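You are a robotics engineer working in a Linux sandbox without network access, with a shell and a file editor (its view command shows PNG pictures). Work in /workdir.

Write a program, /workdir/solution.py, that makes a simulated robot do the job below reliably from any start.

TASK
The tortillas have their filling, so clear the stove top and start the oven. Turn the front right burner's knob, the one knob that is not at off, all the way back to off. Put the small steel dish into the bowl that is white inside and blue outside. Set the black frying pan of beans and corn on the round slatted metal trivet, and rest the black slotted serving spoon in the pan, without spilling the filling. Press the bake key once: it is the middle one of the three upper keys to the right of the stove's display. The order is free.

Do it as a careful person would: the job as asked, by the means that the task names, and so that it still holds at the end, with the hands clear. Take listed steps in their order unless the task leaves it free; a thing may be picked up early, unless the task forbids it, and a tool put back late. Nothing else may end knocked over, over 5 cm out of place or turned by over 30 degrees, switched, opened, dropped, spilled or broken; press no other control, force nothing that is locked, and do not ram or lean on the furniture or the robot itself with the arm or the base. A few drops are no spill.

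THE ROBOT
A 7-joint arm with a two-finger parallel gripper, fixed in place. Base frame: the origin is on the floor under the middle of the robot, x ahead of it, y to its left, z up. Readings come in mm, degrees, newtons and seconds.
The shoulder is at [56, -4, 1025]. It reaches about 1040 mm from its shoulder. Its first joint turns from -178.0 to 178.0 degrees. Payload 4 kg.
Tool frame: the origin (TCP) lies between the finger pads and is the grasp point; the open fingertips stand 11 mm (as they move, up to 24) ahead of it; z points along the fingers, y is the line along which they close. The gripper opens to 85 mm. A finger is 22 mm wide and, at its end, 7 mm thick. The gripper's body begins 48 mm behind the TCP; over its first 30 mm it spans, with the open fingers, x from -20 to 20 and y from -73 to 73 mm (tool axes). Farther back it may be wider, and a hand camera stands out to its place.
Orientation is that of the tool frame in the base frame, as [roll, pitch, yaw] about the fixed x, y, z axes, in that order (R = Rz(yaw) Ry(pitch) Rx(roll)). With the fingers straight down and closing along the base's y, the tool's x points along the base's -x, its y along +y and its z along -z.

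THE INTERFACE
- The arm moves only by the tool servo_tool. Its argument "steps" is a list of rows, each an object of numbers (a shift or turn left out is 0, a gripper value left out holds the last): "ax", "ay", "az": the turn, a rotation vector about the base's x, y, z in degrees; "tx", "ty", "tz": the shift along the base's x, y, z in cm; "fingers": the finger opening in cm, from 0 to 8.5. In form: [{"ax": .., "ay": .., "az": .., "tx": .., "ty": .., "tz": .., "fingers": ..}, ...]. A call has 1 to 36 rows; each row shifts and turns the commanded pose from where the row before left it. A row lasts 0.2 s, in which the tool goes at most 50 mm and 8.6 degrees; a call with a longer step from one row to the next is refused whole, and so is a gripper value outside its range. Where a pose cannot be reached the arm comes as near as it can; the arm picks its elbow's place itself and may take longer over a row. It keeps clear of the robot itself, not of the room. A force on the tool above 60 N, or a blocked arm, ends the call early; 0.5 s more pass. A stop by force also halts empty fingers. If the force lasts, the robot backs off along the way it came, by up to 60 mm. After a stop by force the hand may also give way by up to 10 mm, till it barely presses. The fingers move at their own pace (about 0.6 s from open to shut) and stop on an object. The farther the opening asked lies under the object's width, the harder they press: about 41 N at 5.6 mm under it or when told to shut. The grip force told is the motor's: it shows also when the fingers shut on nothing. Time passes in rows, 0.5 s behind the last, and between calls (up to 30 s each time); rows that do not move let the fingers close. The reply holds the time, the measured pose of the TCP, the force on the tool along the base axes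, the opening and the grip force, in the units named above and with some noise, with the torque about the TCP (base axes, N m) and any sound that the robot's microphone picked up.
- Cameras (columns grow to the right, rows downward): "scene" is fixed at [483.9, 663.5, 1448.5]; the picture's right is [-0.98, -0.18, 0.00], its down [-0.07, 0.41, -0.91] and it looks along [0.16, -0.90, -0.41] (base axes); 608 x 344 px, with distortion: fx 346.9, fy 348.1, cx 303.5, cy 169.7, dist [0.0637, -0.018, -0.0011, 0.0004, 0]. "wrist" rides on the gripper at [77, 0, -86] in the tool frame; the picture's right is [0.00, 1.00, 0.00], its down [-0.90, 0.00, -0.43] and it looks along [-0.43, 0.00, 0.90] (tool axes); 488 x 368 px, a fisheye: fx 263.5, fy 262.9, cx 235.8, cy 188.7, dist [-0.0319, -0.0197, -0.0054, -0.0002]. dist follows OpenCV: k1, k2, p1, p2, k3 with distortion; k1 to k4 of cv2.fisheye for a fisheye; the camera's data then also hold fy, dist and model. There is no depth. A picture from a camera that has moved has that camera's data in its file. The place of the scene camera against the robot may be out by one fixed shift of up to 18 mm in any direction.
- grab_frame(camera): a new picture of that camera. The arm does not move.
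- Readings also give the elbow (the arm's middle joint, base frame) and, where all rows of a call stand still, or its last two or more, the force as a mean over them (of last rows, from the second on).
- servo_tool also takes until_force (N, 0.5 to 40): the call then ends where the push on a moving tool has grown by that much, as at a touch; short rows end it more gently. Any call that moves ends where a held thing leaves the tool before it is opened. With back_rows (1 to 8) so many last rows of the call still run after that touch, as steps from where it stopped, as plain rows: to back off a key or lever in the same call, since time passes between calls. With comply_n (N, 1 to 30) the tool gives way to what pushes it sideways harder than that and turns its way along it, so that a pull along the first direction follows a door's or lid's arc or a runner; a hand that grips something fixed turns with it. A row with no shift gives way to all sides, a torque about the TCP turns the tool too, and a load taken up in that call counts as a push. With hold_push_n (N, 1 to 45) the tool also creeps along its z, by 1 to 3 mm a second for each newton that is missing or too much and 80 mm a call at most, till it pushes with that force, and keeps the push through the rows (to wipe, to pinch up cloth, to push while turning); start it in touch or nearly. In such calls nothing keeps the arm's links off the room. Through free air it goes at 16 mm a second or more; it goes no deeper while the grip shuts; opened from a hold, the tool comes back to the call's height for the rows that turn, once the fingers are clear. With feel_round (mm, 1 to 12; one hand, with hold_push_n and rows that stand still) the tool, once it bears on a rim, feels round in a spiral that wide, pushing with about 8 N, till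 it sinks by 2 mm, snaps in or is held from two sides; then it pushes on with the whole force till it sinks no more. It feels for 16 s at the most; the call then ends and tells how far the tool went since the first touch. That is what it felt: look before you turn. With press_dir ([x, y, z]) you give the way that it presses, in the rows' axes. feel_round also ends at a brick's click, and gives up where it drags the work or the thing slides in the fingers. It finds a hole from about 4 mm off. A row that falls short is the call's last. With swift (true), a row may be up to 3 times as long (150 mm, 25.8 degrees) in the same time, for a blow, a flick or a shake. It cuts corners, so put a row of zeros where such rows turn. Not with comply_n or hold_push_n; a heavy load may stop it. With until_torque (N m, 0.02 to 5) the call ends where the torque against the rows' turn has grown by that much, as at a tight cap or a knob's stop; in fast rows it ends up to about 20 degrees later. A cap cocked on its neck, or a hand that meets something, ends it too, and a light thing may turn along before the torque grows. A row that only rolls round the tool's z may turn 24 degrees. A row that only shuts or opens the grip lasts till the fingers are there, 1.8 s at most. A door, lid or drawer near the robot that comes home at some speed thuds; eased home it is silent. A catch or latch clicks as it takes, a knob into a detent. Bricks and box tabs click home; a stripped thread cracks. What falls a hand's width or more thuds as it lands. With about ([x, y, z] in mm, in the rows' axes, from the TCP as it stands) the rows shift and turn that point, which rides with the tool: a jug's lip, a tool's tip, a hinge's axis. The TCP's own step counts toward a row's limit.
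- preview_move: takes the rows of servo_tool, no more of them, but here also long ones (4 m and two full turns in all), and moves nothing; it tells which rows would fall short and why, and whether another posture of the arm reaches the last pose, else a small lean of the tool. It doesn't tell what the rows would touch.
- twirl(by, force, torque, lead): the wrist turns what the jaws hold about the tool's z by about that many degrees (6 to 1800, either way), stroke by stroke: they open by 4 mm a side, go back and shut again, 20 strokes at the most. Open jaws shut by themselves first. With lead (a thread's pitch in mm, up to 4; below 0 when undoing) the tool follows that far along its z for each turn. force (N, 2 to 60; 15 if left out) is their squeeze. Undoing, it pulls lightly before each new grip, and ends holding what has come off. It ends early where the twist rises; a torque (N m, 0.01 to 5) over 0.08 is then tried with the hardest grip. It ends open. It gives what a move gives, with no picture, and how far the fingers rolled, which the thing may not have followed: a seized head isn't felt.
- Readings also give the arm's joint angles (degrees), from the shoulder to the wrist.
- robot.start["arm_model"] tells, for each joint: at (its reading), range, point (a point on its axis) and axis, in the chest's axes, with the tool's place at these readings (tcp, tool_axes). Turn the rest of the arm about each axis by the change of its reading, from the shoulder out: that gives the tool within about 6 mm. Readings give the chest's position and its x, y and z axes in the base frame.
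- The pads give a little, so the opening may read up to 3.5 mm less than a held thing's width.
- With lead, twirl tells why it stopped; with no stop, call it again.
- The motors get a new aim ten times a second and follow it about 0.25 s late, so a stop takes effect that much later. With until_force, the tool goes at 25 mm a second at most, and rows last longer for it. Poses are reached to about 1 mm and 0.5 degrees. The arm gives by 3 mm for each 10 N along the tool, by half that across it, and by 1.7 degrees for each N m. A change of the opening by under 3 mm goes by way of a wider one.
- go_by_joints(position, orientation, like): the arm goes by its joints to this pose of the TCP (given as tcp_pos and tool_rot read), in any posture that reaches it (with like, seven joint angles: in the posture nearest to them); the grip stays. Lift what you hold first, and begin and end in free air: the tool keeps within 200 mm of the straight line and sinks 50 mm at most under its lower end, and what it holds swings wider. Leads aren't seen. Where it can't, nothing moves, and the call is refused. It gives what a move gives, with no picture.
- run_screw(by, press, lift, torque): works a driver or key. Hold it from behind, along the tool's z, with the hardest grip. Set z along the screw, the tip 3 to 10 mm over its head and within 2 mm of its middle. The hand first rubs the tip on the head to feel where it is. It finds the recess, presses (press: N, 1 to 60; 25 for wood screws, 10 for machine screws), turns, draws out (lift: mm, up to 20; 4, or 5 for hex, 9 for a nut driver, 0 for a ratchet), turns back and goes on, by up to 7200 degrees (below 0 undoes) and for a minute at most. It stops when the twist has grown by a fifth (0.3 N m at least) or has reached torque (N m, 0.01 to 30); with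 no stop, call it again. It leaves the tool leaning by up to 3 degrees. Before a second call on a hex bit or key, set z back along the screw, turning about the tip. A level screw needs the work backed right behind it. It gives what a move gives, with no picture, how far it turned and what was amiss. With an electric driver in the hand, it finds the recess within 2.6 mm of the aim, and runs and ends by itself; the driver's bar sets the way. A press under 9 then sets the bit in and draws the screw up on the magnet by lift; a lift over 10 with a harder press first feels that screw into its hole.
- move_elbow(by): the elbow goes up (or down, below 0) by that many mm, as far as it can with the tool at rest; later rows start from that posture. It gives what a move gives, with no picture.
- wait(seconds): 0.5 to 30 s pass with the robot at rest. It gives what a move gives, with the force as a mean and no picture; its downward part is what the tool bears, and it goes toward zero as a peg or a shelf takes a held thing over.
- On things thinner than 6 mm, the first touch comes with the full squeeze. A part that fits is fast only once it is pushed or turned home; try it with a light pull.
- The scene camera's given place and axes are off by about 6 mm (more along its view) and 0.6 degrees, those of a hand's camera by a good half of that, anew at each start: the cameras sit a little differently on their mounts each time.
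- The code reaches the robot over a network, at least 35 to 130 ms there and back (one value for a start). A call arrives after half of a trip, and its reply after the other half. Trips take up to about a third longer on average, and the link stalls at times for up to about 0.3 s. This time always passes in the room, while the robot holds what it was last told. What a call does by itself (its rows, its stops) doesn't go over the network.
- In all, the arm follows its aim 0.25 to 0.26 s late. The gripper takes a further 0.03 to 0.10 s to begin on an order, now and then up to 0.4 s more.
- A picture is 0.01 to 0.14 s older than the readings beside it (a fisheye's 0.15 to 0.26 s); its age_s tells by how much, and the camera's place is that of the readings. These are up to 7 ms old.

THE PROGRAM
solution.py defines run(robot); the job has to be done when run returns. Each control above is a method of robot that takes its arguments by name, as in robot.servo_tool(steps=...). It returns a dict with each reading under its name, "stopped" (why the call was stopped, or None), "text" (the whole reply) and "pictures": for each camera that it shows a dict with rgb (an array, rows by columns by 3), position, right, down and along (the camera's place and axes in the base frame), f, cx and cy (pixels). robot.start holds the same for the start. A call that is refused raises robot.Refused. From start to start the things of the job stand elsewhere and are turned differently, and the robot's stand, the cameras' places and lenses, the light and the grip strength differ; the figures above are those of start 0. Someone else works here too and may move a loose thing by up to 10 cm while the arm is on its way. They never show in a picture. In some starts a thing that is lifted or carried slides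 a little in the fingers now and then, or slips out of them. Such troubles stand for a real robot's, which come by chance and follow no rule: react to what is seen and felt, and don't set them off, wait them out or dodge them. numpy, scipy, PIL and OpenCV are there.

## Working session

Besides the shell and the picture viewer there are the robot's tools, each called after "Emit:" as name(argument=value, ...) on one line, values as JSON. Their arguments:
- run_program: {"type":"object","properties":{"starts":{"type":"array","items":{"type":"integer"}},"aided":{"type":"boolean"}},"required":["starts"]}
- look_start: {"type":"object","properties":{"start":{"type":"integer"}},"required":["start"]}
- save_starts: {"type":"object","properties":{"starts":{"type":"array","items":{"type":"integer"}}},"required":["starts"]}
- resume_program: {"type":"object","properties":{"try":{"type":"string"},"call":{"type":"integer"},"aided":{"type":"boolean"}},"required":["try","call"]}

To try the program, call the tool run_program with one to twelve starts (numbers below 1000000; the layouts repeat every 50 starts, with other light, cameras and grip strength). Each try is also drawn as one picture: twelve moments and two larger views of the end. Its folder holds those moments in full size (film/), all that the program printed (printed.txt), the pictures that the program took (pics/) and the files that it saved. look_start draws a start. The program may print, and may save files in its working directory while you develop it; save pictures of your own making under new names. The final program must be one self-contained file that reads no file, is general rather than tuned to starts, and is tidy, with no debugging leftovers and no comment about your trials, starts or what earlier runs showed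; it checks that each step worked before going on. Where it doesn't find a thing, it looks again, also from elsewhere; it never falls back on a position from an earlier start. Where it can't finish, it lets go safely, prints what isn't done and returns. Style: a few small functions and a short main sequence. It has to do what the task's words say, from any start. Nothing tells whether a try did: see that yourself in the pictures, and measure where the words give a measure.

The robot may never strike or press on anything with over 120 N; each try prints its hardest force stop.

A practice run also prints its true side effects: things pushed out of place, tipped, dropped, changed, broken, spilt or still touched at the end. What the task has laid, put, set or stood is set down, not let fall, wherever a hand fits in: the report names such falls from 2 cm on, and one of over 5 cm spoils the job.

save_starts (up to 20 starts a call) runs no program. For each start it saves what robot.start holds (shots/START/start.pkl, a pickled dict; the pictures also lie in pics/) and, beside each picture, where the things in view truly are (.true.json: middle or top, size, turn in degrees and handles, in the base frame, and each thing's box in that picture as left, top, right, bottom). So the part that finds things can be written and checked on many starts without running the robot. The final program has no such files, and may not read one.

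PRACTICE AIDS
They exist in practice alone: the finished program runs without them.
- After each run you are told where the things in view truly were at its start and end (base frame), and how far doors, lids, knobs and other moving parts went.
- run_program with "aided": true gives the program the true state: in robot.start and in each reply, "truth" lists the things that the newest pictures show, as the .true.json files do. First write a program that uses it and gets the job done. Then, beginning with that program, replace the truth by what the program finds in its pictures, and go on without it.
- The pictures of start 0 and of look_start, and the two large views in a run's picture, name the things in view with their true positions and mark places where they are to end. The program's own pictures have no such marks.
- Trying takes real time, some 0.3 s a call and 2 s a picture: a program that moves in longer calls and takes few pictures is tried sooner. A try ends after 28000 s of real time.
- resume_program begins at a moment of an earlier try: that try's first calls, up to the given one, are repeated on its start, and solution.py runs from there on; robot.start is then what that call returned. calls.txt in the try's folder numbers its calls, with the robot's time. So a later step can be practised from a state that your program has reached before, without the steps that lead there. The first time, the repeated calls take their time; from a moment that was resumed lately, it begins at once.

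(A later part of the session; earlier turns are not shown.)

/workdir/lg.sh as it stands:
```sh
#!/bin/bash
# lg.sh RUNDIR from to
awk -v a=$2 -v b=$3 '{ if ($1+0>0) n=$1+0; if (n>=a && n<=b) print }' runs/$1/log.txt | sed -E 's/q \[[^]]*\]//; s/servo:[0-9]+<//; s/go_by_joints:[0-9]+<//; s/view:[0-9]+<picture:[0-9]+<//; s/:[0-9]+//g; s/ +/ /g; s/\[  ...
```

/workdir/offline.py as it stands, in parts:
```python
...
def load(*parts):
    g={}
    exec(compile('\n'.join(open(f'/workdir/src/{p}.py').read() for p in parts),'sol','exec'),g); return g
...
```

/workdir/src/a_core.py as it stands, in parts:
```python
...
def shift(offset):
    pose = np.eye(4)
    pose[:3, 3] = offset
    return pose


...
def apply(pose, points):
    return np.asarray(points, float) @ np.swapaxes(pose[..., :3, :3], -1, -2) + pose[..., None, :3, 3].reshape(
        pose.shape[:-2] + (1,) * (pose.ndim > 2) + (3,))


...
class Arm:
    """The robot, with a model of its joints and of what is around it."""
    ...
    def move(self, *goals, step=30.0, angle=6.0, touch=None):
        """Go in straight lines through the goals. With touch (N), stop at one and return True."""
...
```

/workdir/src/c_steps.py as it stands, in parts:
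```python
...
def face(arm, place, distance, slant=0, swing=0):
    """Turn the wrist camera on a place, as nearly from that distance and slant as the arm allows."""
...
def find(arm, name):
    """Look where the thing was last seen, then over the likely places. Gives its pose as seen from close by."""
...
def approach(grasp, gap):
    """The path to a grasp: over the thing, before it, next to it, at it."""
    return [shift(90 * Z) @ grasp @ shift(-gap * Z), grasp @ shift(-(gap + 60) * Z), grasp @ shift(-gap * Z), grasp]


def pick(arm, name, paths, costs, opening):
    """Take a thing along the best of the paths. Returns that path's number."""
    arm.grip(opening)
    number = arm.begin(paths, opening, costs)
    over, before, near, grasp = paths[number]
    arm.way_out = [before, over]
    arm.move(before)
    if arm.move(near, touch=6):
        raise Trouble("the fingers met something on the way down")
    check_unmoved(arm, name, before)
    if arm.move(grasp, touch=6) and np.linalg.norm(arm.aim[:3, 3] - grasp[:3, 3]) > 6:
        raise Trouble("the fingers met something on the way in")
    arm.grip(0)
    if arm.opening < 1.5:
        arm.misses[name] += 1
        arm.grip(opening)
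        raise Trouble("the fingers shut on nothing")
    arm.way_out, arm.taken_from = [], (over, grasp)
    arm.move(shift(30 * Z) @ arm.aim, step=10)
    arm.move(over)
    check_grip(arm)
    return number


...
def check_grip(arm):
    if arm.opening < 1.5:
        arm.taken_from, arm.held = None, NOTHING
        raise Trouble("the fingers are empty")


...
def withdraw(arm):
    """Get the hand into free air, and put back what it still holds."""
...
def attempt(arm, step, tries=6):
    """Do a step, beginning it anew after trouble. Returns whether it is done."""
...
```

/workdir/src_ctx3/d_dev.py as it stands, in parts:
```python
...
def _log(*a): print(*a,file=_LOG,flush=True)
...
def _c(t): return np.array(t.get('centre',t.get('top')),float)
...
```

Emit:
run_program(starts=[111,301,302,303,305,306,307,308], aided=true)

```text
start 111: the program ran to its end; ended at 414 s after 220 calls; force stops 0; side effects: none; picture: runs/027_start111/film.png
truly, at the start (base frame, mm): front right burner knob middle [371.0, -155.0, 838.0], turned to 90.0 degrees (shut 0.0, open 180.0); small steel dish middle [847.0, 104.0, 924.0], turned -152.0 degrees; leftover bowl top [405.0, -701.0, 923.0], turned -80.0 degrees; frying pan middle [551.0, -200.0, 999.0], turned -90.0 degrees; trivet middle [431.0, -425.0, 924.0], turned -168.0 degrees; black slotted spoon middle [630.0, -565.0, 930.0], turned -90.0 degrees; front tortilla middle [539.0, 298.0, 951.0]; right grate middle [664.0, -97.0, 927.0], turned -90.0 degrees; baking sheet middle [632.0, 306.0, 959.0], turned -90.0 degrees; back right burner knob middle [371.0, -76.0, 838.0], turned to 0.0 degrees (shut 0.0, open 180.0); left grate middle [664.0, 297.0, 927.0], turned -90.0 degrees; back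 tortilla middle [734.0, 292.0, 952.0]; back left burner knob middle [371.0, 276.0, 838.0], turned to 0.0 degrees (shut 0.0, open 180.0); back right burner cap middle [782.0, -97.0, 930.0], turned -90.0 degrees; front left burner knob middle [371.0, 355.0, 838.0], turned to 0.0 degrees (shut 0.0, open 180.0)
truly, at the end (base frame, mm): front right burner knob middle [371.0, -155.0, 838.0], turned to 0.1 degrees (shut 0.0, open 180.0); small steel dish middle [405.0, -702.0, 935.0], turned 74.0 degrees; leftover bowl top [405.0, -702.0, 923.0], turned -80.0 degrees; frying pan middle [395.0, -507.0, 986.0], turned -114.0 degrees; black slotted spoon middle [413.0, -336.0, 980.0], turned -74.0 degrees; open bag of shredded cheese middle [736.0, -512.0, 1010.0], turned -92.0 degrees; cereal bowl middle [405.0, -702.0, 949.0], turned -80.0 degrees; front right burner cap middle [545.0, -97.0, 930.0], turned -90.0 degrees
truly, parts that move: front right burner knob turns from 0 (shut) to 180 (open) degrees: 90 at the start, 0.1 to 90 on the way, 0.1 at the end; back right burner knob turns from 0 (shut) to 180 (open) degrees: 0 at the start, 0 to 0 on the way, 0 at the end; back left burner knob turns from 0 (shut) to 180 (open) degrees: 0 at the start, 0 to 0 on the way, 0 at the end; front left burner knob turns from 0 (shut) to 180 (open) degrees: 0 at the start, 0 to 0 on the way, 0 at the end; top drawer slides from 0 (shut) to 475 (open) mm: 0 at the start, 0 to 0 on the way, 0 at the end; browning dial turns from 0 (shut) to 240 (open) degrees: 100 at the start, 100 to 100 on the way, 100 at the end; toaster lever slides from 0 (shut) to 58 (open) mm: -0 at the start, -0 to -0 on the way, -0 at the end; blender power key slides from 0 (shut) to 2 (open) mm: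 -0 at the start, -0 to -0 on the way, -0 at the end
All done.

start 301: the program ran to its end; ended at 416 s after 218 calls; force stops 0; side effects: none; picture: runs/027_start301/film.png
truly, at the start (base frame, mm): front right burner knob middle [371.0, -105.0, 838.0], turned to 90.0 degrees (shut 0.0, open 180.0); small steel dish middle [803.0, 151.0, 924.0], turned -57.0 degrees; leftover bowl top [424.0, -828.0, 923.0], turned 13.0 degrees; frying pan middle [551.0, -150.0, 999.0], turned -90.0 degrees; trivet middle [389.0, -553.0, 924.0], turned 113.0 degrees; black slotted spoon middle [598.0, -653.0, 930.0], turned -89.0 degrees; bake key middle [960.0, 85.0, 1144.0], slid to -0.0 (shut 0.0, open 2.0)
truly, at the end (base frame, mm): front right burner knob middle [371.0, -105.0, 838.0], turned to 0.1 degrees (shut 0.0, open 180.0); small steel dish middle [422.0, -833.0, 935.0], turned -105.0 degrees; leftover bowl top [424.0, -828.0, 923.0], turned 13.0 degrees; frying pan middle [353.0, -634.0, 986.0], turned -114.0 degrees; black slotted spoon middle [369.0, -466.0, 980.0], turned -74.0 degrees; bake key middle [960.0, 85.0, 1144.0], slid to -0.0 (shut 0.0, open 2.0); cereal bowl middle [424.0, -828.0, 949.0], turned 13.0 degrees; open bag of shredded cheese middle [736.0, -462.0, 1010.0], turned -92.0 degrees; top drawer middle [497.0, -490.0, 778.0], slid to 0.0 (shut 0.0, open 475.0)
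truly, parts that move: front right burner knob turns from 0 (shut) to 180 (open) degrees: 90 at the start, 0.1 to 90 on the way, 0.1 at the end; bake key slides from 0 (shut) to 2 (open) mm: -0 at the start, -0 to 1.5 on the way, -0 at the end; back right burner knob turns from 0 (shut) to 180 (open) degrees: 0 at the start, 0 to 0 on the way, 0 at the end; top drawer slides from 0 (shut) to 475 (open) mm: 0 at the start, 0 to 0 on the way, 0 at the end; browning dial turns from 0 (shut) to 240 (open) degrees: 100 at the start, 100 to 100 on the way, 100 at the end; toaster lever slides from 0 (shut) to 58 (open) mm: -0 at the start, -0 to -0 on the way, -0 at the end; blender power key slides from 0 (shut) to 2 (open) mm: -0 at the start, -0 to -0 on the way, -0 at the end; blender pulse key slides from 0 (shut) to 2 (open) mm: -0 at the start, -0 to -0 on the way, -0 at the end
All done.

start 302: the program ran to its end; ended at 481 s after 247 calls; force stops 0; side effects: none; picture: runs/027_start302/film.png
truly, at the start (base frame, mm): front right burner knob middle [371.0, 95.0, 838.0], turned to 90.0 degrees (shut 0.0, open 180.0); small steel dish middle [839.0, 344.0, 924.0], turned -30.0 degrees; leftover bowl top [373.0, -718.0, 923.0], turned 131.0 degrees; frying pan middle [551.0, 50.0, 999.0], turned -90.0 degrees; trivet middle [406.0, -190.0, 924.0], turned -180.0 degrees; black slotted spoon middle [630.0, -315.0, 930.0], turned -90.0 degrees; bake key middle [960.0, 285.0, 1144.0], slid to -0.0 (shut 0.0, open 2.0)
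truly, at the end (base frame, mm): front right burner knob middle [371.0, 95.0, 838.0], turned to 0.0 degrees (shut 0.0, open 180.0); small steel dish middle [378.0, -721.0, 935.0], turned -138.0 degrees; leftover bowl top [373.0, -718.0, 923.0], turned 131.0 degrees; frying pan middle [417.0, -277.0, 986.0], turned -85.0 degrees; black slotted spoon middle [352.0, -121.0, 980.0], turned -46.0 degrees
truly, parts that move: front right burner knob turns from 0 (shut) to 180 (open) degrees: 90 at the start, 0 to 90 on the way, 0 at the end; bake key slides from 0 (shut) to 2 (open) mm: -0 at the start, -0 to 1.5 on the way, -0 at the end; back right burner knob turns from 0 (shut) to 180 (open) degrees: 0 at the start, 0 to 0 on the way, 0 at the end; top drawer slides from 0 (shut) to 475 (open) mm: 0 at the start, 0 to 0 on the way, 0 at the end; browning dial turns from 0 (shut) to 240 (open) degrees: 100 at the start, 100 to 100 on the way, 100 at the end; toaster lever slides from 0 (shut) to 58 (open) mm: -0 at the start, -0 to -0 on the way, -0 at the end; blender power key slides from 0 (shut) to 2 (open) mm: -0 at the start, -0 to -0 on the way, -0 at the end; blender pulse key slides from 0 (shut) to 2 (open) mm: -0 at the start, -0 to -0 on the way, -0 at the end
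All done.

start 303: the program ran to its end; ended at 464 s after 245 calls; force stops 0; side effects: none; picture: runs/027_start303/film.png
truly, at the start (base frame, mm): front right burner knob middle [337.0, 188.0, 838.0], turned to 90.0 degrees (shut 0.0, open 180.0); small steel dish middle [345.0, 570.0, 924.0], turned -60.0 degrees; frying pan middle [496.0, 284.0, 999.0], turned -45.0 degrees; trivet middle [643.0, -50.0, 924.0], turned 82.0 degrees; black slotted spoon middle [810.0, 81.0, 930.0], turned -45.0 degrees; bake key middle [619.0, 739.0, 1144.0], slid to -0.0 (shut 0.0, open 2.0); back right burner knob middle [281.0, 244.0, 838.0], turned to 0.0 degrees (shut 0.0, open 180.0)
truly, at the end (base frame, mm): front right burner knob middle [337.0, 188.0, 838.0], turned to 0.1 degrees (shut 0.0, open 180.0); small steel dish middle [943.0, -267.0, 935.0], turned -102.0 degrees; leftover bowl top [942.0, -264.0, 923.0], turned 21.0 degrees; frying pan middle [675.0, -133.0, 986.0], turned -69.0 degrees; black slotted spoon middle [567.0, -1.0, 980.0], turned -30.0 degrees; bake key middle [619.0, 739.0, 1144.0], slid to -0.0 (shut 0.0, open 2.0); open bag of shredded cheese middle [847.0, 194.0, 1010.0], turned -47.0 degrees
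truly, parts that move: front right burner knob turns from 0 (shut) to 180 (open) degrees: 90 at the start, 0.1 to 90 on the way, 0.1 at the end; bake key slides from 0 (shut) to 2 (open) mm: -0 at the start, -0 to 1.5 on the way, -0 at the end; back right burner knob turns from 0 (shut) to 180 (open) degrees: 0 at the start, 0 to 0 on the way, 0 at the end; top drawer slides from 0 (shut) to 475 (open) mm: 0 at the start, 0 to 0 on the way, 0 at the end; browning dial turns from 0 (shut) to 240 (open) degrees: 100 at the start, 100 to 100 on the way, 100 at the end; toaster lever slides from 0 (shut) to 58 (open) mm: -0 at the start, -0 to -0 on the way, -0 at the end; blender power key slides from 0 (shut) to 2 (open) mm: -0 at the start, -0 to -0 on the way, -0 at the end; blender pulse key slides from 0 (shut) to 2 (open) mm: -0 at the start, -0 to -0 on the way, -0 at the end
dish_into_bowl: the dish has been moved
All done.

start 305: the program ran to its end; ended at 464 s after 257 calls; force stops 0; side effects: none; picture: runs/027_start305/film.png
truly, at the start (base frame, mm): front right burner knob middle [321.0, -205.0, 838.0], turned to 90.0 degrees (shut 0.0, open 180.0); small steel dish middle [760.0, 51.0, 924.0], turned -150.0 degrees; leftover bowl top [329.0, -761.0, 923.0], turned -146.0 degrees; frying pan middle [501.0, -250.0, 999.0], turned -90.0 degrees; trivet middle [369.0, -451.0, 924.0], turned -130.0 degrees; black slotted spoon middle [580.0, -615.0, 930.0], turned -90.0 degrees
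truly, at the end (base frame, mm): front right burner knob middle [321.0, -205.0, 838.0], turned to -0.0 degrees (shut 0.0, open 180.0); small steel dish middle [325.0, -767.0, 935.0], turned 163.0 degrees; leftover bowl top [330.0, -762.0, 923.0], turned -145.0 degrees; frying pan middle [333.0, -532.0, 986.0], turned -115.0 degrees; black slotted spoon middle [349.0, -365.0, 980.0], turned -76.0 degrees; front right burner cap middle [495.0, -147.0, 930.0], turned -90.0 degrees; open bag of shredded cheese middle [686.0, -562.0, 1010.0], turned -92.0 degrees
truly, parts that move: front right burner knob turns from 0 (shut) to 180 (open) degrees: 90 at the start, -0 to 90 on the way, -0 at the end; bake key slides from 0 (shut) to 2 (open) mm: -0 at the start, -0 to 1.5 on the way, -0 at the end; back right burner knob turns from 0 (shut) to 180 (open) degrees: 0 at the start, 0 to 0 on the way, 0 at the end; top drawer slides from 0 (shut) to 475 (open) mm: 0 at the start, 0 to 0 on the way, 0 at the end; browning dial turns from 0 (shut) to 240 (open) degrees: 100 at the start, 100 to 100 on the way, 100 at the end; toaster lever slides from 0 (shut) to 58 (open) mm: -0 at the start, -0 to -0 on the way, -0 at the end; blender power key slides from 0 (shut) to 2 (open) mm: -0 at the start, -0 to -0 on the way, -0 at the end; blender pulse key slides from 0 (shut) to 2 (open) mm: -0 at the start, -0 to -0 on the way, -0 at the end
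dish_into_bowl: the fingers are empty
dish_into_bowl: a move was stopped: the held thing left the tool; the commanded pose is now the measured one
All done.

start 306: the program ran to its end; ended at 424 s after 228 calls; force stops 0; side effects: none; picture: runs/027_start306/film.png
truly, at the start (base frame, mm): front right burner knob middle [371.0, -205.0, 838.0], turned to 90.0 degrees (shut 0.0, open 180.0); small steel dish middle [872.0, 32.0, 924.0], turned -90.0 degrees; leftover bowl top [396.0, -760.0, 923.0], turned -13.0 degrees; frying pan middle [551.0, -250.0, 999.0], turned -90.0 degrees; trivet middle [407.0, -523.0, 924.0], turned -19.0 degrees; black slotted spoon middle [619.0, -700.0, 930.0], turned -88.0 degrees; bake key middle [960.0, -15.0, 1144.0], slid to -0.0 (shut 0.0, open 2.0)
truly, at the end (base frame, mm): front right burner knob middle [371.0, -205.0, 838.0], turned to -0.0 degrees (shut 0.0, open 180.0); small steel dish middle [401.0, -761.0, 935.0], turned 176.0 degrees; leftover bowl top [396.0, -758.0, 923.0], turned -14.0 degrees; frying pan middle [370.0, -603.0, 986.0], turned -115.0 degrees; black slotted spoon middle [390.0, -431.0, 980.0], turned -76.0 degrees; bake key middle [960.0, -15.0, 1144.0], slid to -0.0 (shut 0.0, open 2.0); cereal bowl middle [396.0, -758.0, 949.0], turned -14.0 degrees; open bag of shredded cheese middle [736.0, -562.0, 1010.0], turned -92.0 degrees; top drawer middle [497.0, -590.0, 778.0], slid to 0.0 (shut 0.0, open 475.0); front right burner cap middle [545.0, -147.0, 930.0], turned -90.0 degrees
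truly, parts that move: front right burner knob turns from 0 (shut) to 180 (open) degrees: 90 at the start, 0 to 90 on the way, -0 at the end; bake key slides from 0 (shut) to 2 (open) mm: -0 at the start, -0 to 1.5 on the way, -0 at the end; back right burner knob turns from 0 (shut) to 180 (open) degrees: 0 at the start, 0 to 0 on the way, 0 at the end; top drawer slides from 0 (shut) to 475 (open) mm: 0 at the start, 0 to 0 on the way, 0 at the end; browning dial turns from 0 (shut) to 240 (open) degrees: 100 at the start, 100 to 100 on the way, 100 at the end; toaster lever slides from 0 (shut) to 58 (open) mm: -0 at the start, -0 to -0 on the way, -0 at the end; narrow cupboard drawer slides from 0 (shut) to 475 (open) mm: 0 at the start, 0 to 0 on the way, 0 at the end; blender power key slides from 0 (shut) to 2 (open) mm: -0 at the start, -0 to -0 on the way, -0 at the end
All done.

start 307: the program ran to its end; ended at 399 s after 217 calls; force stops 0; side effects: none; picture: runs/027_start307/film.png
truly, at the start (base frame, mm): front right burner knob middle [337.0, 188.0, 838.0], turned to 90.0 degrees (shut 0.0, open 180.0); small steel dish middle [503.0, 716.0, 924.0], turned -70.0 degrees; frying pan middle [496.0, 284.0, 999.0], turned -45.0 degrees; trivet middle [578.0, -11.0, 924.0], turned -175.0 degrees; black slotted spoon middle [810.0, 81.0, 930.0], turned -45.0 degrees; bake key middle [619.0, 739.0, 1144.0], slid to -0.0 (shut 0.0, open 2.0); back right burner knob middle [281.0, 244.0, 838.0], turned to 0.0 degrees (shut 0.0, open 180.0)
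truly, at the end (base frame, mm): front right burner knob middle [337.0, 188.0, 838.0], turned to 0.2 degrees (shut 0.0, open 180.0); small steel dish middle [948.0, -397.0, 935.0], turned 163.0 degrees; frying pan middle [618.0, -92.0, 986.0], turned -65.0 degrees; black slotted spoon middle [503.0, 33.0, 980.0], turned -25.0 degrees; bake key middle [619.0, 739.0, 1144.0], slid to -0.0 (shut 0.0, open 2.0); open bag of shredded cheese middle [847.0, 194.0, 1010.0], turned -47.0 degrees
truly, parts that move: front right burner knob turns from 0 (shut) to 180 (open) degrees: 90 at the start, 0.2 to 90 on the way, 0.2 at the end; bake key slides from 0 (shut) to 2 (open) mm: -0 at the start, -0 to 1.5 on the way, -0 at the end; back right burner knob turns from 0 (shut) to 180 (open) degrees: 0 at the start, 0 to 0 on the way, 0 at the end; top drawer slides from 0 (shut) to 475 (open) mm: 0 at the start, 0 to 0 on the way, 0 at the end; browning dial turns from 0 (shut) to 240 (open) degrees: 100 at the start, 100 to 100 on the way, 100 at the end; toaster lever slides from 0 (shut) to 58 (open) mm: -0 at the start, -0 to -0 on the way, -0 at the end; blender power key slides from 0 (shut) to 2 (open) mm: -0 at the start, -0 to -0 on the way, -0 at the end; blender pulse key slides from 0 (shut) to 2 (open) mm: -0 at the start, -0 to -0 on the way, -0 at the end
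All done.

start 308: the program ran to its end; ended at 476 s after 243 calls; force stops 0; side effects: none; picture: runs/027_start308/film.png
truly, at the start (base frame, mm): front right burner knob middle [371.0, 95.0, 838.0], turned to 90.0 degrees (shut 0.0, open 180.0); small steel dish middle [724.0, 348.0, 924.0], turned 136.0 degrees; leftover bowl top [465.0, -710.0, 923.0], turned 52.0 degrees; frying pan middle [551.0, 50.0, 999.0], turned -90.0 degrees; trivet middle [447.0, -383.0, 924.0], turned 4.0 degrees; black slotted spoon middle [630.0, -315.0, 930.0], turned -90.0 degrees; bake key middle [960.0, 285.0, 1144.0], slid to -0.0 (shut 0.0, open 2.0)
truly, at the end (base frame, mm): front right burner knob middle [371.0, 95.0, 838.0], turned to -0.0 degrees (shut 0.0, open 180.0); small steel dish middle [463.0, -715.0, 935.0], turned 102.0 degrees; leftover bowl top [464.0, -710.0, 923.0], turned 52.0 degrees; frying pan middle [404.0, -462.0, 986.0], turned -120.0 degrees; black slotted spoon middle [437.0, -296.0, 980.0], turned -80.0 degrees; bake key middle [960.0, 285.0, 1144.0], slid to -0.0 (shut 0.0, open 2.0); open bag of shredded cheese middle [736.0, -262.0, 1010.0], turned -92.0 degrees
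truly, parts that move: front right burner knob turns from 0 (shut) to 180 (open) degrees: 90 at the start, 0 to 90 on the way, -0 at the end; bake key slides from 0 (shut) to 2 (open) mm: -0 at the start, -0 to 1.5 on the way, -0 at the end; back right burner knob turns from 0 (shut) to 180 (open) degrees: 0 at the start, 0 to 0 on the way, 0 at the end; top drawer slides from 0 (shut) to 475 (open) mm: 0 at the start, 0 to 0 on the way, 0 at the end; browning dial turns from 0 (shut) to 240 (open) degrees: 100 at the start, 100 to 100 on the way, 100 at the end; blender power key slides from 0 (shut) to 2 (open) mm: -0 at the start, -0 to -0 on the way, -0 at the end; toaster lever slides from 0 (shut) to 58 (open) mm: -0 at the start, -0 to -0 on the way, -0 at the end; blender pulse key slides from 0 (shut) to 2 (open) mm: -0 at the start, -0 to -0 on the way, -0 at the end
All done.
```

```bash
cd /workdir; python3 rep.py 027 ; n=$(grep -m1 "TROUBLE" runs/027_start305/log.txt | grep -o "call [0-9]*" | cut -d' ' -f2); ./lg.sh 027_start305 $((n-10)) $((n+3)) 170; grep -h "grip:.*pick:" runs/027*/log.txt | grep -o " w [0-9.]* [0-9.]*" | tr '\n' ';'
```

```text
027s301 MOVED small steel dish [  58.6 -727.4  940. ] [  55.6 -725.4  935. ] -103.0 -105.0 0 call 97
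027s303 TROUBLE the dish has been moved call 86 check_same_place:813<check_unmoved:824<pick:879<pick_dish:999<dish_into_bowl:1033
027s305 TROUBLE the fingers are empty call 96 check_grip:902<pick:890<pick_dish:999<dish_into_bowl:1033
027s305 MOVED small steel dish [355.3 253.8 931. ] [341.3 254.7 924. ] -154.0 -163.0 0 call 97
027s305 TROUBLE a move was stopped: the held thing left the tool; the commanded pose is now the measured one call 97 go_by_joints:373<travel:361<begin:378<
027s306 MOVED small steel dish [  34.4 -558.4  941. ] [  33.4 -554.4  935. ] 169.0 176.0 1 call 110
027s308 MOVED small steel dish [  97.7 -810.1  940. ] [  94.7 -807.1  935. ] 109.0 102.0 1 call 105
86 go_by t156 [373.1 275.6 1063.3] e F [0.9 -0.3 0.1] w 22.1 0.0 travel<begin<pick<pick_dish<dish_into_bowl
87 go_by t159 [363.9 286.4 1054.6] e F [0.7 -0.6 0. ] w 22.1 0.1 travel<begin<pick<pick_dish<dish_into_bowl
88 go_by t161 [364.2 278.4 1055.6] e F [-0.2 -0.4 0.6] w 22.1 0.1 travel<begin<pick<pick_dish<dish_into_bowl
89 go_by t164 [369.8 246.6 1059.9] e F [-0. 1. -0.2] w 22.1 0.1 travel<begin<pick<pick_dish<dish_into_bowl
90 servo t165 [337.2 215.2 1008.6] e F [0.2 -0.7 -0.3] w 22.1 0.0 move<pick<pick_dish<dish_into_bowl
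91 servo t168 [372.1 248.1 970.1] e F [0.4 -0.2 0.3] w 22.1 0.1 move<pick<pick_dish<dish_into_bowl
92 PIC 21 wrist sighting<check_unmoved<pick<pick_dish<dish_into_bowl
#S spot_dish pic 21 0.58 ok 437.1 259.6 912.0 0.0 err -3.2 0.1 0.0
93 servo t170 [392.2 266.5 942.6] e F [-0.5 0.3 -0.8] w 22.1 0.1 move<pick<pick_dish<dish_into_bowl
94 servo t171 [392.2 266.5 943. ] e F [-1. 1.5 0.7] w 5.7 26.0 grip<pick<pick_dish<dish_into_bowl
95 servo t172 [392.5 266.3 973.5] e F [0.5 0.4 -0.6] w 5.7 25.6 move<pick<pick_dish<dish_into_bowl
96 servo t174 [369.9 245.3 1059.7] e F [-0.5 -0.2 -0.9] w 0.0 22.5 move<pick<pick_dish<dish_into_bowl
## TROUBLE the fingers are empty call 96 check_grip<pick<pick_dish<dish_into_bowl
## MOVED small steel dish [355.3 253.8 931. ] [341.3 254.7 924. ] -154.0 -163.0 0 call 97
97 go_by t176 [370.1 245.7 1059.5] e F [-1. 0.5 0.5] w 0.0 22.4 the held thing left the tool; the commanded pose is now the measured o travel<begin<face<find<dish_is_in_b
## TROUBLE a move was stopped: the held thing left the tool;  call 97 travel<begin<face<find<dish_is_in_bowl<dish_into_bowl
98 go_by t179 [315.9 29.5 1138.6] e F [0.7 -0.5 0.3] w 0.0 22.5 travel<begin<face<find<dish_is_in_bowl<dish_into_bowl
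99 go_by t181 [192.5 -220.8 1148.4] e F [0.2 -0.1 0.4] w 0.0 22.4 travel<begin<face<find<dish_is_in_bowl<dish_into_bowl
 w 21.8 0.1; w 5.8 35.5; w 36.0 0.1; w 16.0 37.7; w 22.1 0.0; w 5.3 25.7; w 35.8 0.1; w 16.2 29.1; w 21.5 0.0; w 5.2 36.0; w 35.8 0.0; w 16.8 38.9; w 22.1 0.0; w 22.1 0.0; w 5.0 34.4; w 35.8 0.1; w 16.8 36.6; w 22.1 0.0; w 5.7 26.0; w 21.9 0.2; w 4.9 25.5; w 36.3 0.0; w 16.3 27.4; w 21.7 0.0; w 6.0 40.0; w 36.1 0.1; w 16.2 41.5; w 21.6 0.1; w 4.4 32.1; w 36.2 0.1; w 16.7 35.9; w 22.5 0.1; w 5.1 27.6; w 35.9 0.1; w 16.4 29.7;
```

```bash
cd /workdir; cat exp.sh; python3 - <<'E'
p='/workdir/src/c_steps.py'; s=open(p).read()
s=s.replace('''    """The path to a grasp: over the thing, before it, next to it, at it."""
    return [shift(90 * Z) @ grasp @ shift(-gap * Z), grasp @ shift(-(gap + 60) * Z), grasp @ shift(-gap * Z), grasp]
''','''    """The path of a grasp: over the thing, before it, next to it, at it, and with it lifted."""
    near = grasp @ shift(-gap * Z)
    return [shift(90 * Z) @ near, near @ shift(-60 * Z), near, grasp, shift(100 * Z) @ grasp]
''')
s=s.replace('''    over, before, near, grasp = paths[number]
''','''    over, before, near, grasp, lifted = paths[number]
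''')
s=s.replace('''    arm.way_out, arm.taken_from = [], (over, grasp)
    arm.move(shift(30 * Z) @ arm.aim, step=10)
    arm.move(over)
''','''    arm.way_out, arm.taken_from = [], (lifted, grasp)
    arm.move(lifted, step=15)
''')
open(p,'w').write(s)
E
cat > x5.py <<'E'

def _state(name):
    t=_TRUTH.get(name); B=np.linalg.inv(_R[0].arm.to_base)
    return apply(B,_c(t)).round().tolist(), t.get('tilt'), t.get('yaw')
def _run0(robot):
    arm=Arm(robot)
    for step in (find_stove, calibrate_camera, survey_kitchen): attempt(arm, step)
    find(arm,'pan'); find(arm,'bowl')
    for i in range(5):
        for name,tn,f in(('dish','small steel dish',pick_dish),('spoon','black slotted spoon',pick_spoon)):
            try:
                try: withdraw(arm)
                except Trouble: withdraw(arm)
                p=find(arm,name); _log('## STATE',name,i,*_state(tn))
                f(arm,p); face(arm,[130,-300,915],300); check_grip(arm); withdraw(arm)
            except Trouble as e:
                try: arm.load()
                except Exception: pass
E
./exp.sh x5.py; cd /workdir; cat > t.py <<'E'
import offline,numpy as np
print(open('offline.py').read()[:1500])
E
python3 t.py
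```

```text
#!/bin/bash
cd /workdir/src; cat a_core.py b_vision.py c_steps.py d_dev.py $2 ../$1 > ../solution.py
python3 -c "compile(open('/workdir/solution.py').read(),'s','exec')"
"""fake robot for offline planning tests"""
import numpy as np, pickle, data
def load(*parts):
    g={}
    exec(compile('\n'.join(open(f'/workdir/src/{p}.py').read() for p in parts),'sol','exec'),g); return g
class Fake:
    class Refused(Exception): pass
    def __init__(s,n): s.start=data.start(n%50)
def arm(g,n):
    A=g['Arm'](Fake(n)); o,a=data.Kframe(n); A.work_in(g['standing'](o,a)); return A
```

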